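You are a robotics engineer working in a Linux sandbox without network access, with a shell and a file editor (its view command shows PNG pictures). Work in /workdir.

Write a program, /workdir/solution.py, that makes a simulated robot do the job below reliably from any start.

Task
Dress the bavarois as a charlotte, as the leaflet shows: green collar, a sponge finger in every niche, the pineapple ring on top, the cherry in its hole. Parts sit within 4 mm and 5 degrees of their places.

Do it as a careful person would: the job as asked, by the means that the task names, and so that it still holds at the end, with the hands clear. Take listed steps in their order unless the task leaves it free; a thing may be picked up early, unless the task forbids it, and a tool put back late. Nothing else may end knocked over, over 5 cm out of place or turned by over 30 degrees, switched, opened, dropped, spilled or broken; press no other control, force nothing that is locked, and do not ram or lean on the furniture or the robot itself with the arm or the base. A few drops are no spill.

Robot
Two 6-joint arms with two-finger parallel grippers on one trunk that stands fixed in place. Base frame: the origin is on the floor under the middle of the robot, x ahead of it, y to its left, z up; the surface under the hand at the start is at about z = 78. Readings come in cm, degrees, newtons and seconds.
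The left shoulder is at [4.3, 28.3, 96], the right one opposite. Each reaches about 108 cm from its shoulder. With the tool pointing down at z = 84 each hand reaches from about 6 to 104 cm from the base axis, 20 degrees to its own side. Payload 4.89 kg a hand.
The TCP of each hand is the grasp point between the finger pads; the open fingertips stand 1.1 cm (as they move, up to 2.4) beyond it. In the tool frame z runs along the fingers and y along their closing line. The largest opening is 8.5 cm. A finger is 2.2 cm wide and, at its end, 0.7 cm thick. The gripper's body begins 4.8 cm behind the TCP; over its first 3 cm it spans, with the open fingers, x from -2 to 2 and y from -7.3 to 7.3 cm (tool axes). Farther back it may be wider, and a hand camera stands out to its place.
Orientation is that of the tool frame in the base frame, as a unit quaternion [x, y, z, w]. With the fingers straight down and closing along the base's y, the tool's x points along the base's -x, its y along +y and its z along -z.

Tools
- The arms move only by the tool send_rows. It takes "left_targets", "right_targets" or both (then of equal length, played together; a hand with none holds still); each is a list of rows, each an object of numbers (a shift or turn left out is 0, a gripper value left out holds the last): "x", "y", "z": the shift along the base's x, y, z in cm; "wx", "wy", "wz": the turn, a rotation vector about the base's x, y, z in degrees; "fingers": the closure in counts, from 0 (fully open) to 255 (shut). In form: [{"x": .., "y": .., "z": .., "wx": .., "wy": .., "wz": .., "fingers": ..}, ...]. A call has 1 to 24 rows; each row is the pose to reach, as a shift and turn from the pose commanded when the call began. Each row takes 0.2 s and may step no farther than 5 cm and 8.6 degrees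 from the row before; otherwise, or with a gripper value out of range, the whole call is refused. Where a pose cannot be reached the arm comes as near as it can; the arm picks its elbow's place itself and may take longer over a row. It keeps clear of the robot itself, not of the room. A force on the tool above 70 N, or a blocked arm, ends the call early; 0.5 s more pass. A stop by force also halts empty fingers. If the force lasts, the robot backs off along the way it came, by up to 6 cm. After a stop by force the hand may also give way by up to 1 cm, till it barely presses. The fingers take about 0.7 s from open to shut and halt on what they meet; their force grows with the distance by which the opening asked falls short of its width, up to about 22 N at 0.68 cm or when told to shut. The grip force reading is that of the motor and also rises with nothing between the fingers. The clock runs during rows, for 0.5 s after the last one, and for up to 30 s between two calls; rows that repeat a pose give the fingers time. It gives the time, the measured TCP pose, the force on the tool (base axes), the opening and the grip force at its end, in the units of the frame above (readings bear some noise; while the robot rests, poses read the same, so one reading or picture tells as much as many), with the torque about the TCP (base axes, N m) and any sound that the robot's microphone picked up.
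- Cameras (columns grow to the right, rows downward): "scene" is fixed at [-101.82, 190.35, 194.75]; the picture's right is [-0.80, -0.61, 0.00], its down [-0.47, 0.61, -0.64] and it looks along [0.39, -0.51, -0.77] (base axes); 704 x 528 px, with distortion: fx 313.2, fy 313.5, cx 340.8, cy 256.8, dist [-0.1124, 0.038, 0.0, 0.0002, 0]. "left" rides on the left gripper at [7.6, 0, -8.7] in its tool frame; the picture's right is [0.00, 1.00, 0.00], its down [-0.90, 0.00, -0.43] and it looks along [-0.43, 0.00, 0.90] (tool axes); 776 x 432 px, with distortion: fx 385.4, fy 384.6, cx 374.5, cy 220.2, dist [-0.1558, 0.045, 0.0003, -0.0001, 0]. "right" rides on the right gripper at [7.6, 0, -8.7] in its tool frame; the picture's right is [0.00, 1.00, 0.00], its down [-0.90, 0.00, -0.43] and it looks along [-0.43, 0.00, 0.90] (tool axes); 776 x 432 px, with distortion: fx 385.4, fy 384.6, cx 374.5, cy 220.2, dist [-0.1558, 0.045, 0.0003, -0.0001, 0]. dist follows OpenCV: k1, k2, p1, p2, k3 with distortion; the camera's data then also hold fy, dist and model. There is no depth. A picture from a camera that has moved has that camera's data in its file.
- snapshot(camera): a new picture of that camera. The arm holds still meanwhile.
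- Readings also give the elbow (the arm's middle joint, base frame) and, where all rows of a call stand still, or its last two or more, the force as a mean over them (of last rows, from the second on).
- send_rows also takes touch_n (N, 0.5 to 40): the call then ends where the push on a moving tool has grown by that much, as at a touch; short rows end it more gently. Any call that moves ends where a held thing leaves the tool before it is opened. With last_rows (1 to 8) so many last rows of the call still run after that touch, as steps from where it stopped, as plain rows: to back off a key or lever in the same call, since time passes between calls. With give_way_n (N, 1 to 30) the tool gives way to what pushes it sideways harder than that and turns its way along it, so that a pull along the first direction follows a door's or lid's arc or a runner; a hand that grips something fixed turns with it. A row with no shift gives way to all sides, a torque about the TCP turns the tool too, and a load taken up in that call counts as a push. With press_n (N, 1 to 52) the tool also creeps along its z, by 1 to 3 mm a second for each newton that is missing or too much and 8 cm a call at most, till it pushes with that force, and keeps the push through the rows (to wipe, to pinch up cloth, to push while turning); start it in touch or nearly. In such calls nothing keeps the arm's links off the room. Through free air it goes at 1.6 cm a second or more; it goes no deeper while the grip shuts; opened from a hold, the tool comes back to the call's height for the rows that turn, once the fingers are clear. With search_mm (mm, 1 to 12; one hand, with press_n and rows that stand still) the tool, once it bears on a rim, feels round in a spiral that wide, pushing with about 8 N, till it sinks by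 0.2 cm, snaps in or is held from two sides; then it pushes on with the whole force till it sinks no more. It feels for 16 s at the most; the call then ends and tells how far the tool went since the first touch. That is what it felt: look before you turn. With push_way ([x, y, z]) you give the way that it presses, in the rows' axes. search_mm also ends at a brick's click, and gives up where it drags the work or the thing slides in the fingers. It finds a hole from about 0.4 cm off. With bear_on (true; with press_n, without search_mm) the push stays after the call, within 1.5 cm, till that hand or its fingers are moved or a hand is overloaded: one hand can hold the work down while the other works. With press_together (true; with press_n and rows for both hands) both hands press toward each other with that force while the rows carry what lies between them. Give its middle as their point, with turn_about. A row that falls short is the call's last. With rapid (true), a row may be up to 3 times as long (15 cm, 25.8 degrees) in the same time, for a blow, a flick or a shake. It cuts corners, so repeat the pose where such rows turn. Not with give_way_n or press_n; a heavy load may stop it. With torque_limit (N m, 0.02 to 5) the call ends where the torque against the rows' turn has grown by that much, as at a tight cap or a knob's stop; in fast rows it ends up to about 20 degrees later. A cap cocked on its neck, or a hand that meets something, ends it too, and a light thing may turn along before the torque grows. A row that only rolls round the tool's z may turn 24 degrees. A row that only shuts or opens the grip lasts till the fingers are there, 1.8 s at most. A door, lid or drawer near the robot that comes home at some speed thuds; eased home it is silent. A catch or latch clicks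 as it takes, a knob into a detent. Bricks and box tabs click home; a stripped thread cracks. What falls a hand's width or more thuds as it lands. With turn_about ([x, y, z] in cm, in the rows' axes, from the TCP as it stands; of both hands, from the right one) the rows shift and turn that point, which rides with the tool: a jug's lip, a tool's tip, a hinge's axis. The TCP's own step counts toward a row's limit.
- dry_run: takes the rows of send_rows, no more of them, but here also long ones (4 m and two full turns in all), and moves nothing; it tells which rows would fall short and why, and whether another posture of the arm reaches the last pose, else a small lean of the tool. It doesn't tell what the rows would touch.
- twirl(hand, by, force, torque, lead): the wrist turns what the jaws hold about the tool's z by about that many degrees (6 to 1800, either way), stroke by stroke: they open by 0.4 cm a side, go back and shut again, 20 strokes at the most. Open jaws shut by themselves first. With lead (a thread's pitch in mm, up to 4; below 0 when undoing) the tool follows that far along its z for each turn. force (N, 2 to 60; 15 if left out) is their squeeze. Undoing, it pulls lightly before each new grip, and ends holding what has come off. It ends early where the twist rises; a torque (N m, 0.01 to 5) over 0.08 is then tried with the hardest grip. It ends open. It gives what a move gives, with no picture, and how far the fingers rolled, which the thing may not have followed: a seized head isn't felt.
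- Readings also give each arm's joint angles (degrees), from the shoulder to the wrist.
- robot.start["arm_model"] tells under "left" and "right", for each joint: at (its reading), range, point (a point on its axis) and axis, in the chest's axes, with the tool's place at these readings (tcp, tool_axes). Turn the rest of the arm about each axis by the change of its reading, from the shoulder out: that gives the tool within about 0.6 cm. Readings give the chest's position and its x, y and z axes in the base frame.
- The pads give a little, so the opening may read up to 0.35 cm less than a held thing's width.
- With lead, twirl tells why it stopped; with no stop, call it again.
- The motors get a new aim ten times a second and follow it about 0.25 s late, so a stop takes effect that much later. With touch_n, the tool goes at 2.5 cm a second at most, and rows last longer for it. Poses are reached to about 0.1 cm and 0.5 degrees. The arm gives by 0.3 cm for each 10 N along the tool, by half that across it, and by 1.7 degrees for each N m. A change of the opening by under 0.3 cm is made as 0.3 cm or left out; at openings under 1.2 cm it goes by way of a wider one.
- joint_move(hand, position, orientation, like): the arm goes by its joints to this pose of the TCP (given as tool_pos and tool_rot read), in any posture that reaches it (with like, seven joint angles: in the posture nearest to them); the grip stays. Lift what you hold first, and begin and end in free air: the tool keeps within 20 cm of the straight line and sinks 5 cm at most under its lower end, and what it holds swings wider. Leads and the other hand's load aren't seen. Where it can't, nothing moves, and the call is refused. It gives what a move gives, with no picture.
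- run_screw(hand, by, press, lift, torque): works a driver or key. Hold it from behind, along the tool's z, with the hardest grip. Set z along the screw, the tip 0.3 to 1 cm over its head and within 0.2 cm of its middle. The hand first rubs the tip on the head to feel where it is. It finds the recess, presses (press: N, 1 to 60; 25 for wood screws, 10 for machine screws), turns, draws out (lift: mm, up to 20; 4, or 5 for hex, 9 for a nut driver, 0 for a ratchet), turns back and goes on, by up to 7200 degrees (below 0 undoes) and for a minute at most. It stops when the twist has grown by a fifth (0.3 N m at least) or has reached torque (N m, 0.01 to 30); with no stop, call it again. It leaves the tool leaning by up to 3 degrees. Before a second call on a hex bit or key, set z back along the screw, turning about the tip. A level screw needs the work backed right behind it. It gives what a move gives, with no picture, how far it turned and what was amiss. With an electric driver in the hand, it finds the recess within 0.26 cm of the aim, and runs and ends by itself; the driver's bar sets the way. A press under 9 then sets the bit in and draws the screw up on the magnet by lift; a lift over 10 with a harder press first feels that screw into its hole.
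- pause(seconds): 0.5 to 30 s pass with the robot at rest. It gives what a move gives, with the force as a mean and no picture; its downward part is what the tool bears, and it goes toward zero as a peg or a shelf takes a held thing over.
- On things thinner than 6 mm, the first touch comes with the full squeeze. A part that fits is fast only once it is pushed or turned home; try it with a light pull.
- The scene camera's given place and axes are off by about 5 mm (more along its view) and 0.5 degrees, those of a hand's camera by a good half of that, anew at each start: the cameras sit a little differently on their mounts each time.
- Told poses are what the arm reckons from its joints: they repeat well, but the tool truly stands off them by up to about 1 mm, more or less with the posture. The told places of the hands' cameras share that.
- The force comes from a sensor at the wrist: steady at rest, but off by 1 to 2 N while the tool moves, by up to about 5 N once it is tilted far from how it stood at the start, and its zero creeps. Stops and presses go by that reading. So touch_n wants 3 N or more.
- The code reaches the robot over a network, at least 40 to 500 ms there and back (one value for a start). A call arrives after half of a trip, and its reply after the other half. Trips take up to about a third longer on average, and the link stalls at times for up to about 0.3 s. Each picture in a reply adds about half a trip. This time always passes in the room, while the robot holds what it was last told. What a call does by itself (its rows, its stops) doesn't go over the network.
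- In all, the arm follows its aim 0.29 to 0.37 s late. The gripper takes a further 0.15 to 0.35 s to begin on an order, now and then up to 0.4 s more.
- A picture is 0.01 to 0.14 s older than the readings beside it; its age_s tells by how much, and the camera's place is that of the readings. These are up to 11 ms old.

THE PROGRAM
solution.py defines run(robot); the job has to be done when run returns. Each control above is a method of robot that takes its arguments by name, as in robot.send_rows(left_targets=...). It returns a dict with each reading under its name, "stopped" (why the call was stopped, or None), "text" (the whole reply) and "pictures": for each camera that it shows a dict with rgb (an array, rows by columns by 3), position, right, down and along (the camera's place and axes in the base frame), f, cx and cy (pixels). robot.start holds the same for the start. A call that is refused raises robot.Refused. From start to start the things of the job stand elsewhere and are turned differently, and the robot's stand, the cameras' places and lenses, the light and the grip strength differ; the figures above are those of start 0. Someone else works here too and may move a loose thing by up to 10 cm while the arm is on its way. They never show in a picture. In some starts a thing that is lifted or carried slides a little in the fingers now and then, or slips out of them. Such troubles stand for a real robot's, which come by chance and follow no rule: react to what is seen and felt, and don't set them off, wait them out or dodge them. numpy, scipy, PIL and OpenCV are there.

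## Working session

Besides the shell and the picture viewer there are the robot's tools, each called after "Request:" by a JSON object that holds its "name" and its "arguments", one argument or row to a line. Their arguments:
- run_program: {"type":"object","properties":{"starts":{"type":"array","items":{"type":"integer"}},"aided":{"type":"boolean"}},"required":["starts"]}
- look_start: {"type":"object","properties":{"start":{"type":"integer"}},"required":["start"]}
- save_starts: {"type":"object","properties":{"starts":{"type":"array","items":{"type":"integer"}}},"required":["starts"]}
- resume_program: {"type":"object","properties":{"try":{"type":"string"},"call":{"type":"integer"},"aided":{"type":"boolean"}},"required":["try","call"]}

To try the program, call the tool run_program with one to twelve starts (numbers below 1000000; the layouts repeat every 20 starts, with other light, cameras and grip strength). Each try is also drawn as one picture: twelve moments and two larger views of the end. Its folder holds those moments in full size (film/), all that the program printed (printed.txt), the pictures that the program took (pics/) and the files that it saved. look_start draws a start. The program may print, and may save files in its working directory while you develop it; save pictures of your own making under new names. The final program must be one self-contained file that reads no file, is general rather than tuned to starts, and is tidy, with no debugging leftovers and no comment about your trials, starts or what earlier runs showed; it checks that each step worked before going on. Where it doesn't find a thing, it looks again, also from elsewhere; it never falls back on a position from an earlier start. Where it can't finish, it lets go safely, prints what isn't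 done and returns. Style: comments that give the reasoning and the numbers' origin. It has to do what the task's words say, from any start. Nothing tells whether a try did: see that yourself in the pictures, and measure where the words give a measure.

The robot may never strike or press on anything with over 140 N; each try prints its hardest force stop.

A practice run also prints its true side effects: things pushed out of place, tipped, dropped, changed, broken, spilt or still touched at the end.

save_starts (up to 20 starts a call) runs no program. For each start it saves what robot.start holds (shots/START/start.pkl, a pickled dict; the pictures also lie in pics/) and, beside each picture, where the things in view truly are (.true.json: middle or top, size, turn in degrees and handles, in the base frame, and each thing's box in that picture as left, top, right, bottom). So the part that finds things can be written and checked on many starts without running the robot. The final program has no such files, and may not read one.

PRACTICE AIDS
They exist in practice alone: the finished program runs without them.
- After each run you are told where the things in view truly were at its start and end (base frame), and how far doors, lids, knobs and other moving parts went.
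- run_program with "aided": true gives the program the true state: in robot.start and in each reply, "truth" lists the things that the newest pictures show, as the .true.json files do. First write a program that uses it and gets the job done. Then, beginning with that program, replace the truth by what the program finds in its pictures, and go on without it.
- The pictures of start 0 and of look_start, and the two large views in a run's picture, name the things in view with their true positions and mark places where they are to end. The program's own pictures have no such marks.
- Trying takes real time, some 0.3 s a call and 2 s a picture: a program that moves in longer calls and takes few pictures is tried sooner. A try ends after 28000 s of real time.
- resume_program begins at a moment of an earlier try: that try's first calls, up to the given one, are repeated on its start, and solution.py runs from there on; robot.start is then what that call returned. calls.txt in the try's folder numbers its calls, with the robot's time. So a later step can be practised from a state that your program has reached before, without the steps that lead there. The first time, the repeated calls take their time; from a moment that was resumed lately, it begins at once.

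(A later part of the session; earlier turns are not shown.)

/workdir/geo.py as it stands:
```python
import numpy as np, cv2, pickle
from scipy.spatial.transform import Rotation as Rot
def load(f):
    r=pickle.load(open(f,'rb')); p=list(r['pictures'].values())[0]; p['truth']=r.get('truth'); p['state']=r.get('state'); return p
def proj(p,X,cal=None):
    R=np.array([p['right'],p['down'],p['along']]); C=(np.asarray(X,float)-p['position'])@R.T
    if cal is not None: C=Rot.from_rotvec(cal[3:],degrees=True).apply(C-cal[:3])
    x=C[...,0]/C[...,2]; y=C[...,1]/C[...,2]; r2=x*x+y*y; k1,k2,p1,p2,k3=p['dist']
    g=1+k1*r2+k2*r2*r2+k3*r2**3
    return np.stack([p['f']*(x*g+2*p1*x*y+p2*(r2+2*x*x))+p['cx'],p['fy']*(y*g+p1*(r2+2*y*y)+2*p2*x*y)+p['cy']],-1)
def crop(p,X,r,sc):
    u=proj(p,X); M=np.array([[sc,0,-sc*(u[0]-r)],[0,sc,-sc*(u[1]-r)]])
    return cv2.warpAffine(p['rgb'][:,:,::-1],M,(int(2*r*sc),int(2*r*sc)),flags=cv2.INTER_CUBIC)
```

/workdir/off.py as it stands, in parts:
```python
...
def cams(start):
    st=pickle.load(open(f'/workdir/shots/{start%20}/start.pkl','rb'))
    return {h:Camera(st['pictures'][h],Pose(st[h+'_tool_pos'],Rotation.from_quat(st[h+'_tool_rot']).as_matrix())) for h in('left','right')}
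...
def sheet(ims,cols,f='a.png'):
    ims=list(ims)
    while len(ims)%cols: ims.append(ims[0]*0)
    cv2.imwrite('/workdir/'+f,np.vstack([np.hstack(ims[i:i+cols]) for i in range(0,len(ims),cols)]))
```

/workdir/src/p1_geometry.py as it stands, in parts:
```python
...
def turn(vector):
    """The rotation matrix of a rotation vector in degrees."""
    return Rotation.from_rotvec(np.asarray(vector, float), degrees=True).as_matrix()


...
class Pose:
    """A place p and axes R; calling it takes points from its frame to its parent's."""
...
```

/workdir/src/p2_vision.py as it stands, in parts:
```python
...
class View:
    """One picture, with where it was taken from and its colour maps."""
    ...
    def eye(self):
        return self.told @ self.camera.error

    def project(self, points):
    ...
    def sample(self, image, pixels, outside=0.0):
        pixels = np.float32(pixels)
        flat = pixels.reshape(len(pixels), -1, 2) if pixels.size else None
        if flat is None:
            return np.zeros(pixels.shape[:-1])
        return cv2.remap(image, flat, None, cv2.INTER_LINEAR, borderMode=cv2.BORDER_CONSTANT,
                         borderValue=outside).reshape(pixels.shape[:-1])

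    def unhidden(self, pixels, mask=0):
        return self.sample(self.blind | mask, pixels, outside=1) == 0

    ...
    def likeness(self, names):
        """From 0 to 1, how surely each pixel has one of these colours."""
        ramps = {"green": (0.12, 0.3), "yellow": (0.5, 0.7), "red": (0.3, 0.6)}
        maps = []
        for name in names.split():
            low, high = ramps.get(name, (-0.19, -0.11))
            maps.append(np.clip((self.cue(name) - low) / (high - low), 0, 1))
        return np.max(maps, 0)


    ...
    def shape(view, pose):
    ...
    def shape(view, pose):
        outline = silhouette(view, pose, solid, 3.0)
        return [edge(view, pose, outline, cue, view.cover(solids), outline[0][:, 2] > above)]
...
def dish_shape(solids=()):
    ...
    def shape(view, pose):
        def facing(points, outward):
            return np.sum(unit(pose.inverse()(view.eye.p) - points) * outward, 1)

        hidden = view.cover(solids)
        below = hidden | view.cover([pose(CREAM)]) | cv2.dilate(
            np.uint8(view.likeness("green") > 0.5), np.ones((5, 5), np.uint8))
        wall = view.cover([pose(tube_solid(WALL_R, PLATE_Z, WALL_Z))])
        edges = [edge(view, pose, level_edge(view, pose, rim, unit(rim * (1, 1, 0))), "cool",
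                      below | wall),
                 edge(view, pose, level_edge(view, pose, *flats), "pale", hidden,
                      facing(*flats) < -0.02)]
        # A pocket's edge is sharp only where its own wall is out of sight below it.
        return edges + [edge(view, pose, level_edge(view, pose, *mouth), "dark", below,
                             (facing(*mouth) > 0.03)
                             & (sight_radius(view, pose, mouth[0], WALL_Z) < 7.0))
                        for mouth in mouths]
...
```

View /workdir/a.png

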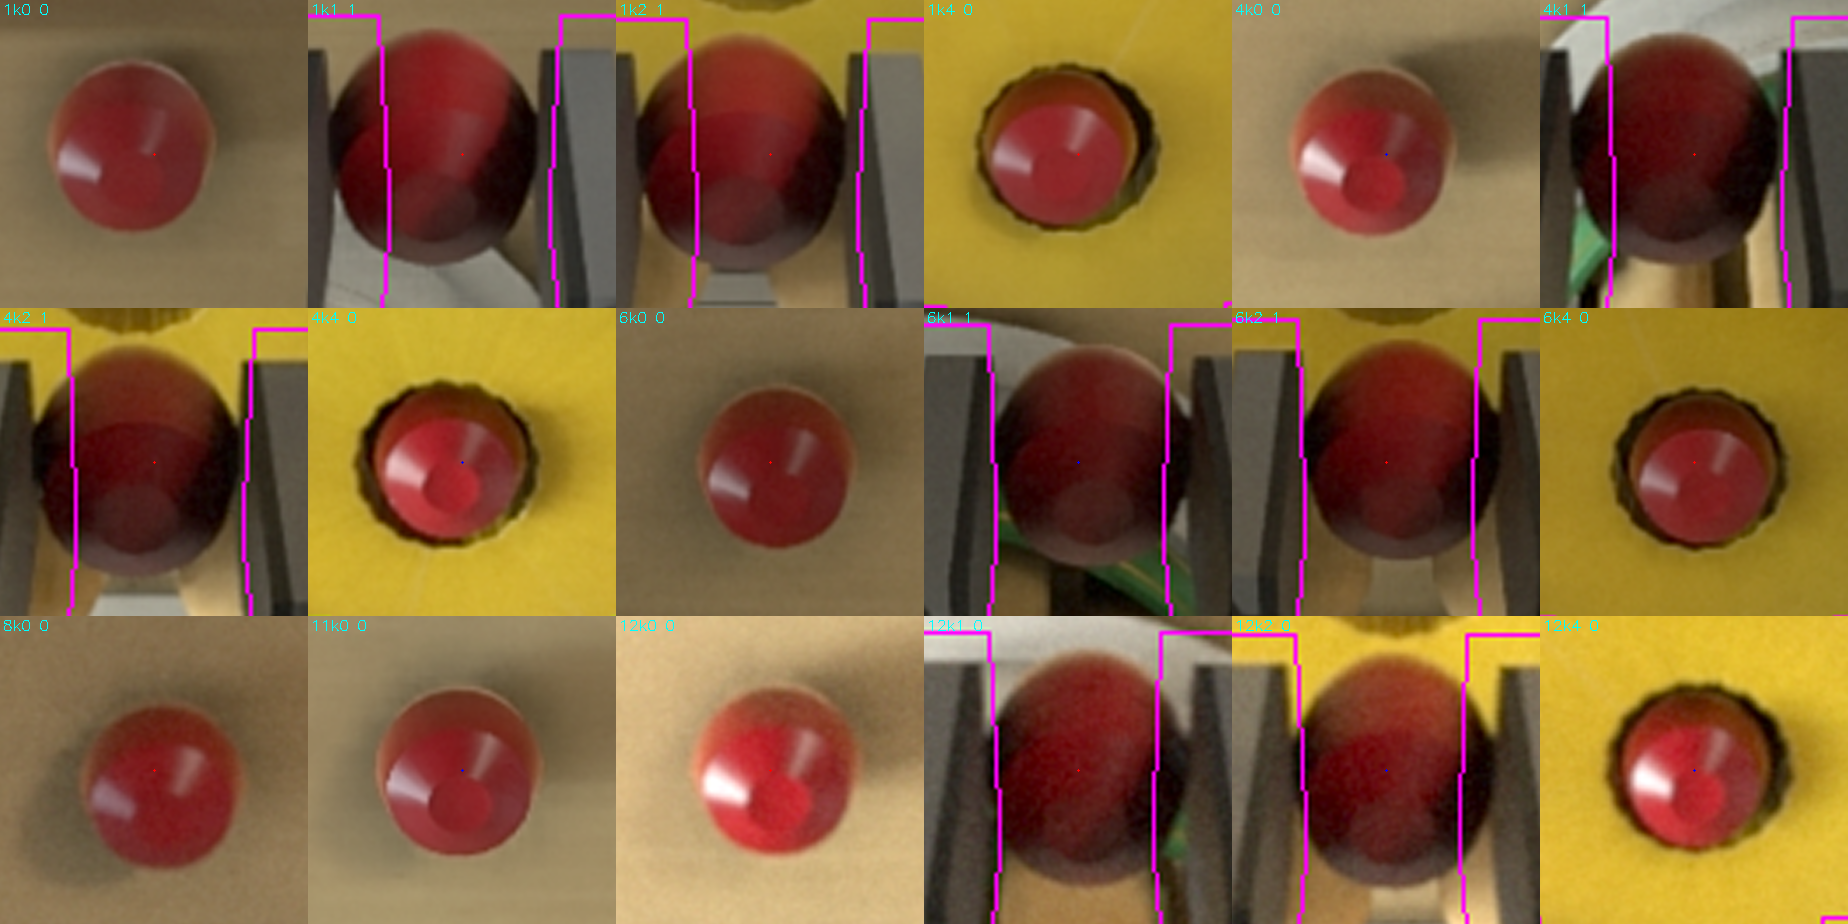

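```bash
cd /workdir && cat > src/p3_find.py <<'E'
# ----------------------------------------------------------------------------
# Finding things by colour
# ----------------------------------------------------------------------------
# A pattern says which colours lie (or, with "no", do not lie) in bands round a
# thing's middle, at a height over it.  For an oblong thing the bands run round a
# box.  The leaflet shows all parts too, but on paper instead of bare ground.
Band = namedtuple("Band", "height inner outer colours weight", defaults=(1.0,))
Pattern = namedtuple("Pattern", "bands box", defaults=(None,))
GROUND = "wood slate teal"
DISH_PATTERN = Pattern([Band(1.5, 7.7, 8.7, "grey cream green"), Band(1.5, 7.7, 8.7, "no wood", 0.5),
                        Band(7.0, 0, 3.3, "cream yellow"), Band(0.5, 10, 11.5, GROUND)])
HOLDER_PATTERN = Pattern([Band(3, -1.6, -0.3, "teal sponge"), Band(3, -4, -0.3, "teal", 0.5),
                          Band(3, 1.5, 3, "no teal slate")], np.divide(HOLDER_SIZE[:2], 2))
COLLAR_PATTERN = Pattern([Band(0.3, 6.7, 7.1, "near green"), Band(0, 0, 5, "no green"),
                          Band(-1, 9.5, 11, GROUND, 0.5)])
RING_PATTERN = Pattern([Band(0.4, 1.9, 3.2, "yellow"), Band(0, 4.5, 5.5, "no yellow"),
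                        Band(0, 5, 7, GROUND, 0.5)])
CHERRY_PATTERN = Pattern([Band(0, 0, 0.7, "red"), Band(0, 1.8, 2.5, "no red"),
                          Band(0, 2, 4, GROUND, 0.5)])
CELL = 0.25
MAP = np.stack(np.meshgrid(np.arange(30, 100, CELL), np.arange(-80, 55, CELL), indexing="ij"), -1)


def plan(view, colours, z):
    """A colour's likeness laid out on the map at height z, and where the view shows that."""
    words = colours.split()
    likeness = view.likeness([word for word in words if word not in ("no", "near")])
    pixels = view.project(np.dstack([MAP, np.full(MAP.shape[:2], z)]))
    if "near" in words:                  # a thin thing counts for 0.6 cm round it
        reach = int(0.6 * view.focal[0] / (view.eye.p[2] - z))
        likeness = cv2.dilate(likeness, cv2.getStructuringElement(cv2.MORPH_ELLIPSE,
                                                                  (2 * reach + 1,) * 2))
    shown = np.float32(view.unhidden(pixels))
    values = view.sample(likeness, pixels)
    return np.float32(1 - values if "no" in words else values) * shown, shown


def spot(view, pattern, z):
    """The pattern's best matches in a view for a thing at height z, as (score, pose)."""
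    plans = [plan(view, band.colours, z + band.height) for band in pattern.bands]
    matches = []
    for yaw in [0] if pattern.box is None else range(0, 180, 6):
        score = 1.0
        for band, (values, shown) in zip(pattern.bands, plans):
            size = int((band.outer + (0 if pattern.box is None else np.hypot(*pattern.box) + 2)) / CELL)
            grid = np.moveaxis(np.mgrid[-size:size + 1, -size:size + 1], 0, -1) * CELL
            if pattern.box is None:
                radius = np.linalg.norm(grid, axis=2)
            else:
                radius = np.max(abs(grid @ turn(yaw * Z)[:2, :2]) - pattern.box, axis=2)
            kernel = np.float32((radius >= band.inner) & (radius <= band.outer))
            total, area = (cv2.filter2D(each, -1, kernel / kernel.sum(),
                                        borderType=cv2.BORDER_CONSTANT) for each in (values, shown))
            # A quarter of a band may be out of sight at no cost.
            score = score * (1 - band.weight + band.weight * total / np.maximum(area, 0.75))
        score = cv2.GaussianBlur(score, (0, 0), 1.0)
        peaks = (score > 0.3) & (score == cv2.dilate(score, np.ones((21, 21), np.uint8)))
        matches += [(float(score[i, j]), Pose((*MAP[i, j], z), turn(yaw * Z)))
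                    for i, j in np.argwhere(peaks)]
    return distinct(matches)


def distinct(matches):
    """Best first, and only the best of those that lie together."""
    kept = []
    for score, pose in sorted(matches, key=lambda match: -match[0]):
        if all(np.linalg.norm((pose.p - other.p)[:2]) > 4 for _, other in kept):
            kept.append((score, pose))
    return kept


E
python - <<'E'
s=open('/workdir/src/p2_vision.py').read()
s=s.replace("for name in names.split():","for name in names:").replace('view.likeness("green")','view.likeness(["green"])')
open('/workdir/src/p2_vision.py','w').write(s)
E
cat > t6.py <<'E'
from off import *
import json
t0=time.time()
for s in range(20):
    st=pickle.load(open(f'shots/{s}/start.pkl','rb')); C=cams(s); T={}
    for c in ['scene','left','right']:
        for t in json.load(open(f'shots/{s}/pics/000_{c}.true.json'))['things']: T[t['name']]=t
    V=[View(st['pictures'][h],C[h],8.5) for h in C]; out=f'{s:2}'
    for key,pat,z in (('bavarois dish',DISH_PATTERN,78),('biscuit holder',HOLDER_PATTERN,78),('green collar',COLLAR_PATTERN,80),('pineapple ring',RING_PATTERN,79.3),('cocktail cherry',CHERRY_PATTERN,79.3)):
        M=distinct(sum([spot(v,pat,z) for v in V],[])); 
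        out+=f' |{key.split()[1][:3]}'+''.join(f' {sc:.2f}@{np.linalg.norm((p.p-T[key]["centre"])[:2]) if key in T else -1:.1f}' for sc,p in M[:3]).ljust(24)
    print(out)
print(time.time()-t0)
E
python t6.py
```

```text
 0 |dis 0.81@0.9 0.46@54.6 0.42@14.9 |hol 0.60@0.2 0.52@7.0 0.51@3.9 |col 0.77@0.7                |rin 0.99@0.3 0.30@17.3      |che 0.96@0.3 0.49@39.0 0.40@39.3
 1 |dis 0.86@0.4 0.40@19.9 0.39@14.5 |hol 0.60@0.2 0.51@6.4 0.48@5.1 |col 0.82@0.1                |rin 0.98@0.3                |che 0.96@0.2 0.44@42.3 0.34@41.8
 2 |dis 0.46@53.3 0.46@54.6 0.44@14.1 |hol 0.63@50.6 0.62@1.5 0.47@44.8 |col 0.72@0.4                |rin 0.92@0.4                |che 0.90@0.2               
 3 |dis 0.50@38.0 0.45@41.9 0.44@40.6 |hol 0.58@0.5 0.51@4.9 0.50@8.3 |col 0.53@0.6                |rin 0.93@0.4 0.40@16.8      |che 0.85@0.1 0.38@37.2     
 4 |dis 0.70@0.6 0.53@43.0 0.45@26.9 |hol 0.70@0.4 0.33@8.5 0.32@7.0 |col                         |rin 0.74@0.6                |che 0.68@33.1 0.54@0.5 0.36@54.2
 5 |dis 0.71@0.8 0.41@24.7 0.37@20.5 |hol 0.64@-1.0 0.49@-1.0 0.46@-1.0 |col 0.77@0.9                |rin 0.97@0.5                |che 0.88@0.5 0.66@34.4 0.45@29.6
 6 |dis 0.72@0.2 0.47@46.5 0.42@38.2 |hol 0.67@0.1 0.49@5.4 0.47@8.1 |col 0.98@0.7                |rin 0.96@0.3                |che 0.96@0.3 0.67@34.9 0.45@43.5
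 7 |dis 0.81@0.2 0.62@42.6 0.49@40.7 |hol 0.68@-1.0 0.33@-1.0     |col                         |rin                         |che 0.93@0.2 0.64@29.5 0.45@35.2
 8 |dis 0.81@0.4 0.40@10.9 0.37@23.8 |hol 0.65@0.4 0.50@8.0 0.44@4.3 |col 0.91@0.7                |rin 0.97@0.4                |che 0.96@0.3 0.69@32.9 0.44@35.2
 9 |dis 0.89@0.2 0.45@13.8 0.39@13.8 |hol 0.64@0.4 0.39@8.4 0.37@7.0 |col 0.83@0.3                |rin 0.94@0.7                |che 0.77@0.1 0.69@19.3 0.63@27.0
10 |dis 0.52@4.5 0.47@3.6 0.46@15.0 |hol 0.63@0.2 0.50@8.0 0.46@8.0 |col 0.84@0.6                |rin 0.94@0.5 0.33@15.5      |che 0.84@0.4 0.39@33.7     
11 |dis 0.88@0.4 0.45@58.6 0.44@13.9 |hol 0.64@0.2 0.55@6.9 0.43@9.2 |col 0.84@0.4                |rin 0.98@0.1                |che 0.96@0.3 0.72@37.0 0.48@38.7
12 |dis 0.73@0.0 0.55@31.6 0.47@14.3 |hol 0.68@0.8 0.45@8.3 0.35@7.0 |col 0.68@0.5                |rin 0.97@0.2                |che 0.96@0.1 0.35@41.5 0.34@43.8
13 |dis 0.86@0.4 0.44@14.9 0.42@14.5 |hol 0.64@0.5 0.48@50.5 0.39@57.8 |col 0.86@0.1                |rin 0.99@0.3                |che 0.93@0.2 0.68@36.2 0.43@41.6
14 |dis 0.87@0.5 0.45@15.1 0.45@14.7 |hol 0.61@0.2 0.49@52.1 0.44@57.7 |col 0.89@0.4                |rin 0.91@0.4                |che 0.91@0.3 0.71@43.2 0.45@45.8
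15 |dis 0.89@0.1 0.46@49.4 0.45@40.4 |hol 0.60@0.4 0.36@3.8 0.35@8.7 |col 0.96@0.2                |rin 0.96@0.4                |che 0.89@0.4 0.35@38.3     
16 |dis 0.63@0.7 0.46@25.0 0.45@46.9 |hol 0.59@1.0 0.52@5.3 0.50@10.0 |col 0.96@0.3                |rin 0.95@0.6 0.39@20.3      |che 0.81@0.5 0.36@37.5     
17 |dis 0.65@1.4 0.53@3.5 0.38@15.6 |hol 0.60@0.6 0.37@5.6 0.33@10.1 |col 0.79@0.9                |rin 0.89@1.1 0.32@13.2      |che 0.88@0.2 0.47@38.0     
18 |dis 0.65@0.6 0.51@53.5 0.50@47.5 |hol 0.52@7.0 0.51@1.5 0.51@10.9 |col 0.90@0.9                |rin 0.93@1.1 0.38@19.7      |che 0.91@0.6 0.37@19.6     
19 |dis 0.73@0.4 0.46@25.2 0.41@12.5 |hol 0.66@0.6 0.49@8.1 0.42@4.0 |col 0.83@0.2                |rin                         |che 0.68@44.5 0.40@47.3 0.35@37.1
70.98582696914673
```

```bash
cd /workdir && cat > t7.py <<'E'
from off import *
ims=[]
for s in (2,3,10,17,18,7):
    st=pickle.load(open(f'shots/{s}/start.pkl','rb')); C=cams(s)
    for h in C:
        v=View(st['pictures'][h],C[h],8.5); cols={'wood':(60,110,150),'grey':(255,255,255),'cream':(150,255,255),'slate':(120,60,60),'teal':(255,200,0),'sponge':(0,110,255),'green':(0,255,0),'yellow':(0,220,255),'red':(0,0,255)}
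        L=np.stack([v.likeness([n])+(0.001*v.cue(n) if n in HUES else 0) for n in cols]); im=np.array(list(cols.values()))[L.argmax(0)]*np.clip(L.max(0),0,1)[...,None]
        im[v.blind>0]*=0.3
        ims+=[cv2.resize(x.astype(np.uint8),None,fx=0.6,fy=0.6,interpolation=cv2.INTER_AREA) for x in (st['pictures'][h]['rgb'][:,:,::-1],im)]
sheet(ims,4)
E
python t7.py
```

```text
(no output)
```

View /workdir/a.png

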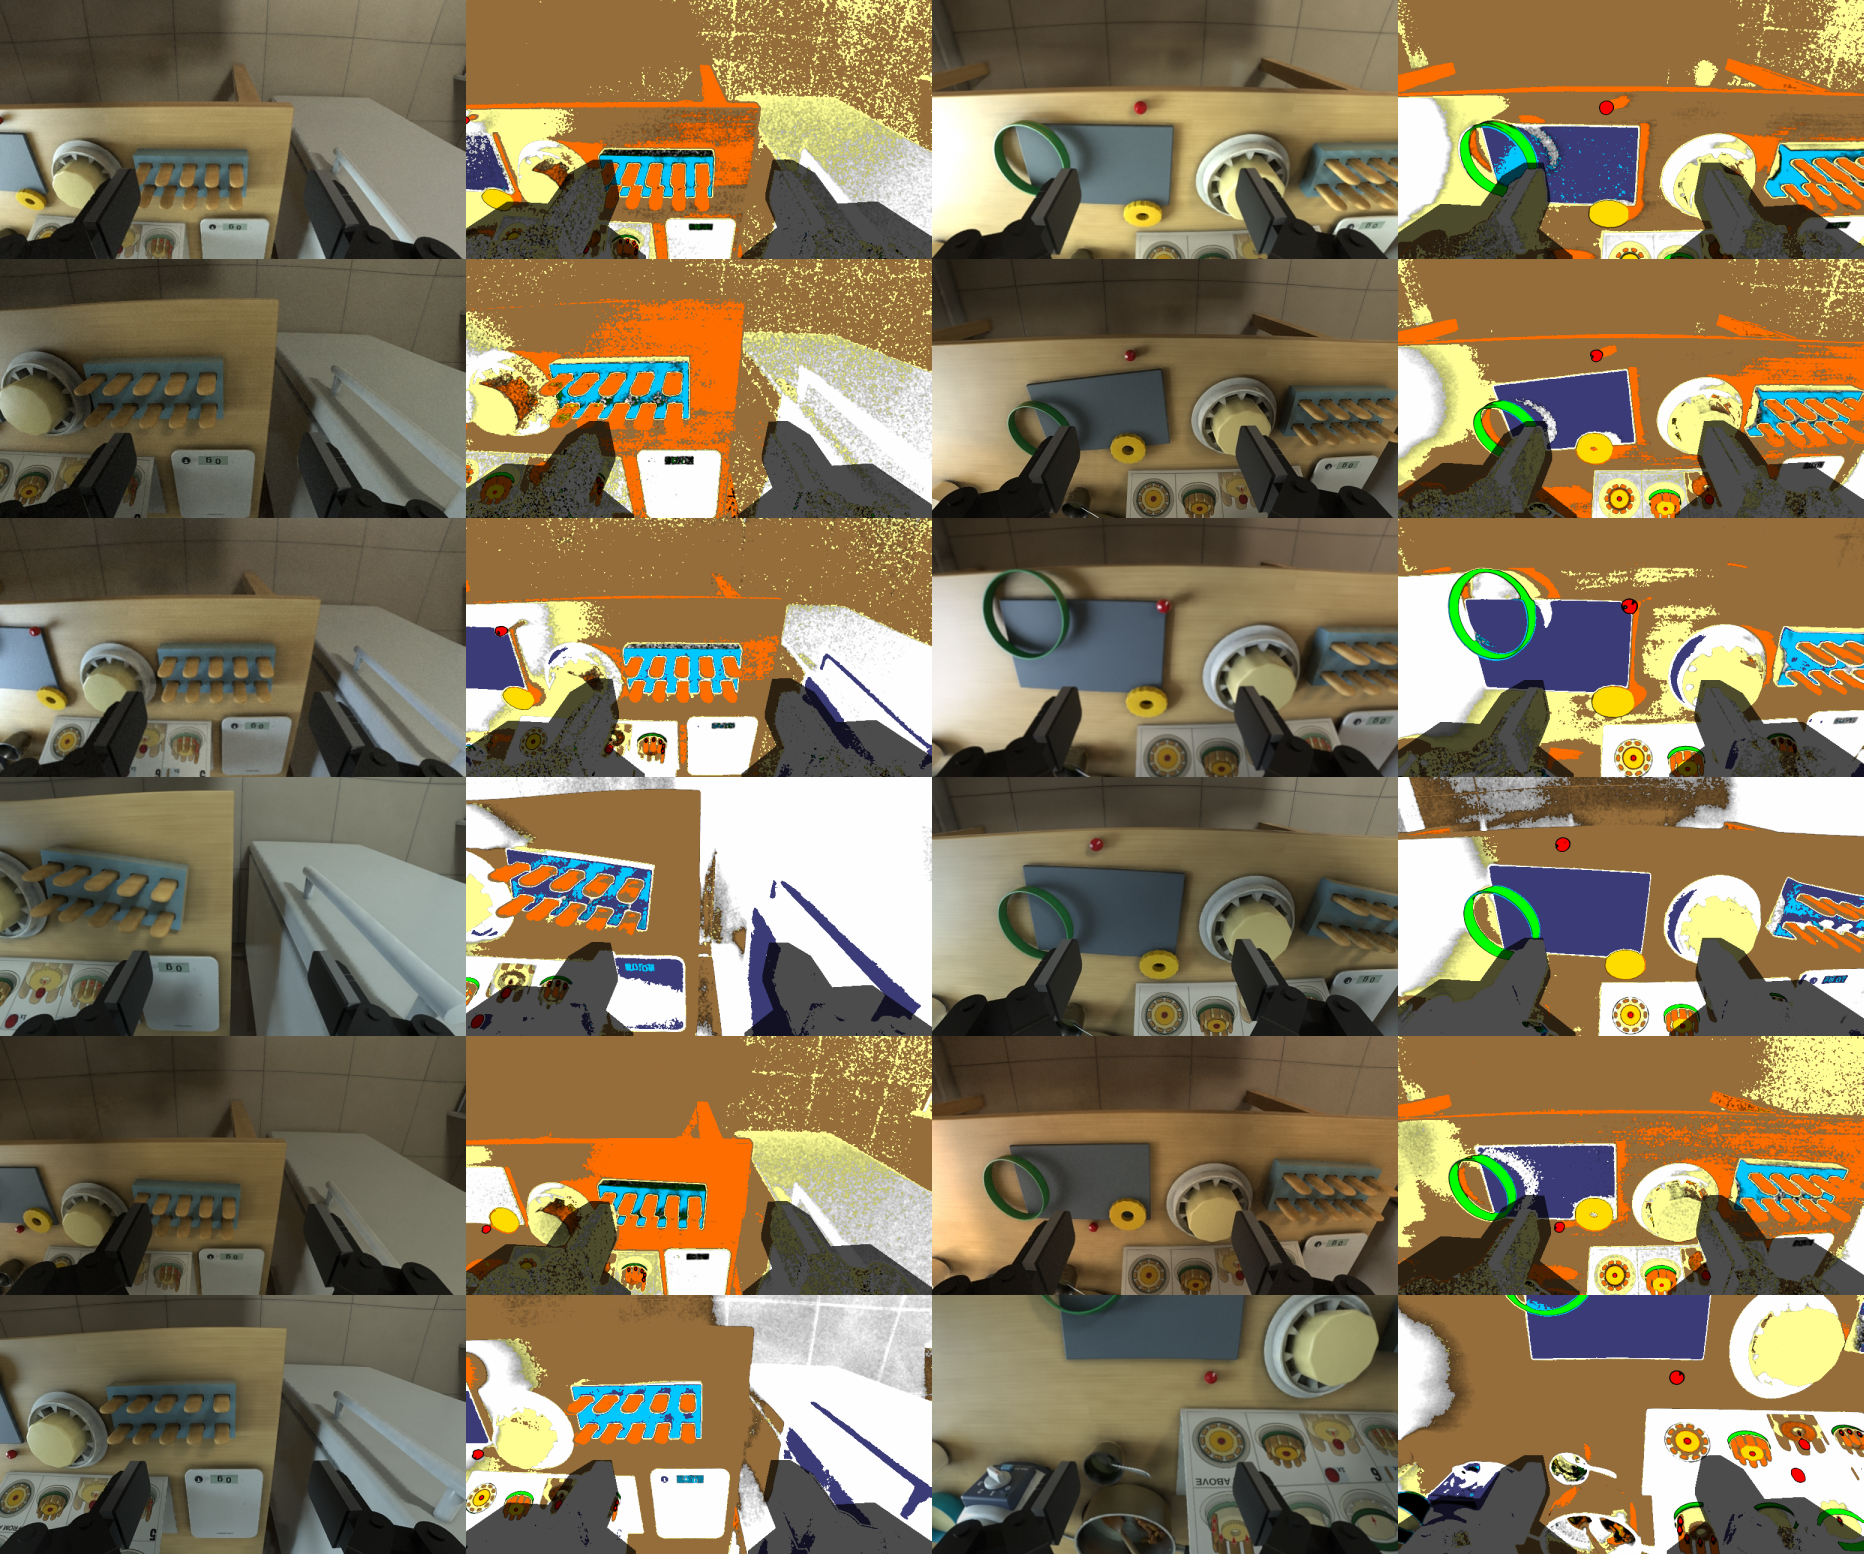

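```bash
cd /workdir && python - <<'E'
import cv2,numpy as np,pickle
from geo import *
ims=[]
for s in (11,15):
    st=pickle.load(open(f'shots/{s}/start.pkl','rb'))
    p=st['pictures']['scene']; im=cv2.resize(p['rgb'][60:380,100:500,::-1],None,fx=1.94,fy=1.94,interpolation=cv2.INTER_CUBIC)
    l=st['pictures']['left']; ims.append(np.vstack([im[:,:776],l['rgb'][:,:,::-1]])); print(s,l['position'],l['cx'],l['cy'])
cv2.imwrite('a.png',(255*(np.hstack(ims)/255.)**0.7).astype(np.uint8))
E
```

```text
11 [ 46.35  15.1  112.5 ] 374.5 220.2
15 [ 46.33  15.1  120.86] 374.5 220.2
```

View /workdir/a.png

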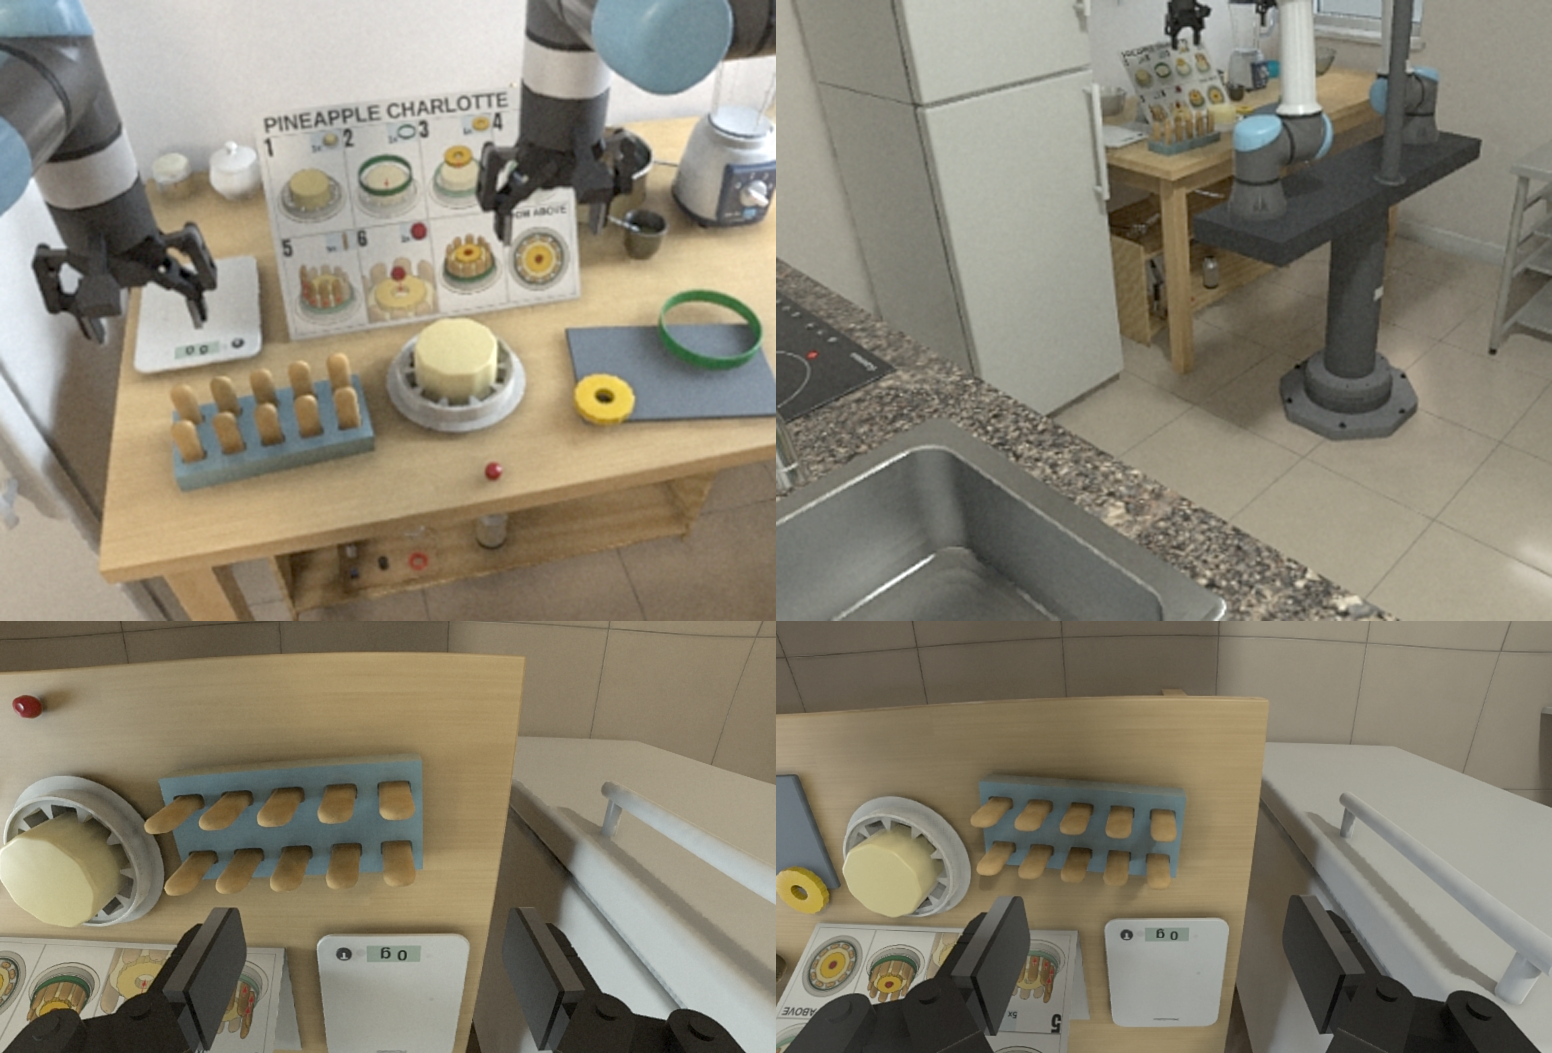

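```bash
cd /workdir && python - <<'E'
import cv2,numpy as np,pickle
np.set_printoptions(precision=1,suppress=True)
def ray(s,u):
    p=pickle.load(open(f'shots/{s}/start.pkl','rb'))['pictures']['left']
    K=np.array([[p['f'],0,p['cx']],[0,p['fy'],p['cy']],[0,0,1]]); x=cv2.undistortPoints(np.float64([[u]]),K,np.array(p['dist']))[0,0]
    d=x[0]*p['right']+x[1]*p['down']+p['along']; return p['position'],d/np.linalg.norm(d)
def atz(r,z): return r[0]+r[1]*(z-r[0][2])/r[1][2]
def tri(a,b,off):
    t=np.linalg.lstsq(np.c_[a[1],-b[1]],b[0]+off-a[0],rcond=None)[0]; return a[0]+a[1]*t[0],b[0]+off+b[1]*t[1]
print('table corner',atz(ray(11,(524,37)),78),atz(ray(15,(492,80)),78))
print('handle foot',tri(ray(11,(608,169)),ray(15,(571,178)),[-5,0,0]))
print('handle mount on door',tri(ray(11,(606,215)),ray(15,(568,213)),[-5,0,0]))
print('door far corner',tri(ray(11,(640,121)),ray(15,(620,126)),[-5,0,0]))
for z in (100,105,110): print('handle top',atz(ray(15,(760,345)),z))
E
```

```text
table corner [45.5 27.7 78. ] [49.9 27.8 78. ]
handle foot (array([61.1, 46.4, 65.5]), array([60.4, 46.2, 65.2]))
handle mount on door (array([65. , 43.4, 71.9]), array([63.7, 43.5, 71.4]))
door far corner (array([66. , 98.7, -1.9]), array([64.5, 98.3, -2.5]))
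handle top [ 67.8  47.5 100. ]
handle top [ 62.7  39.7 105. ]
handle top [ 57.5  31.9 110. ]
```

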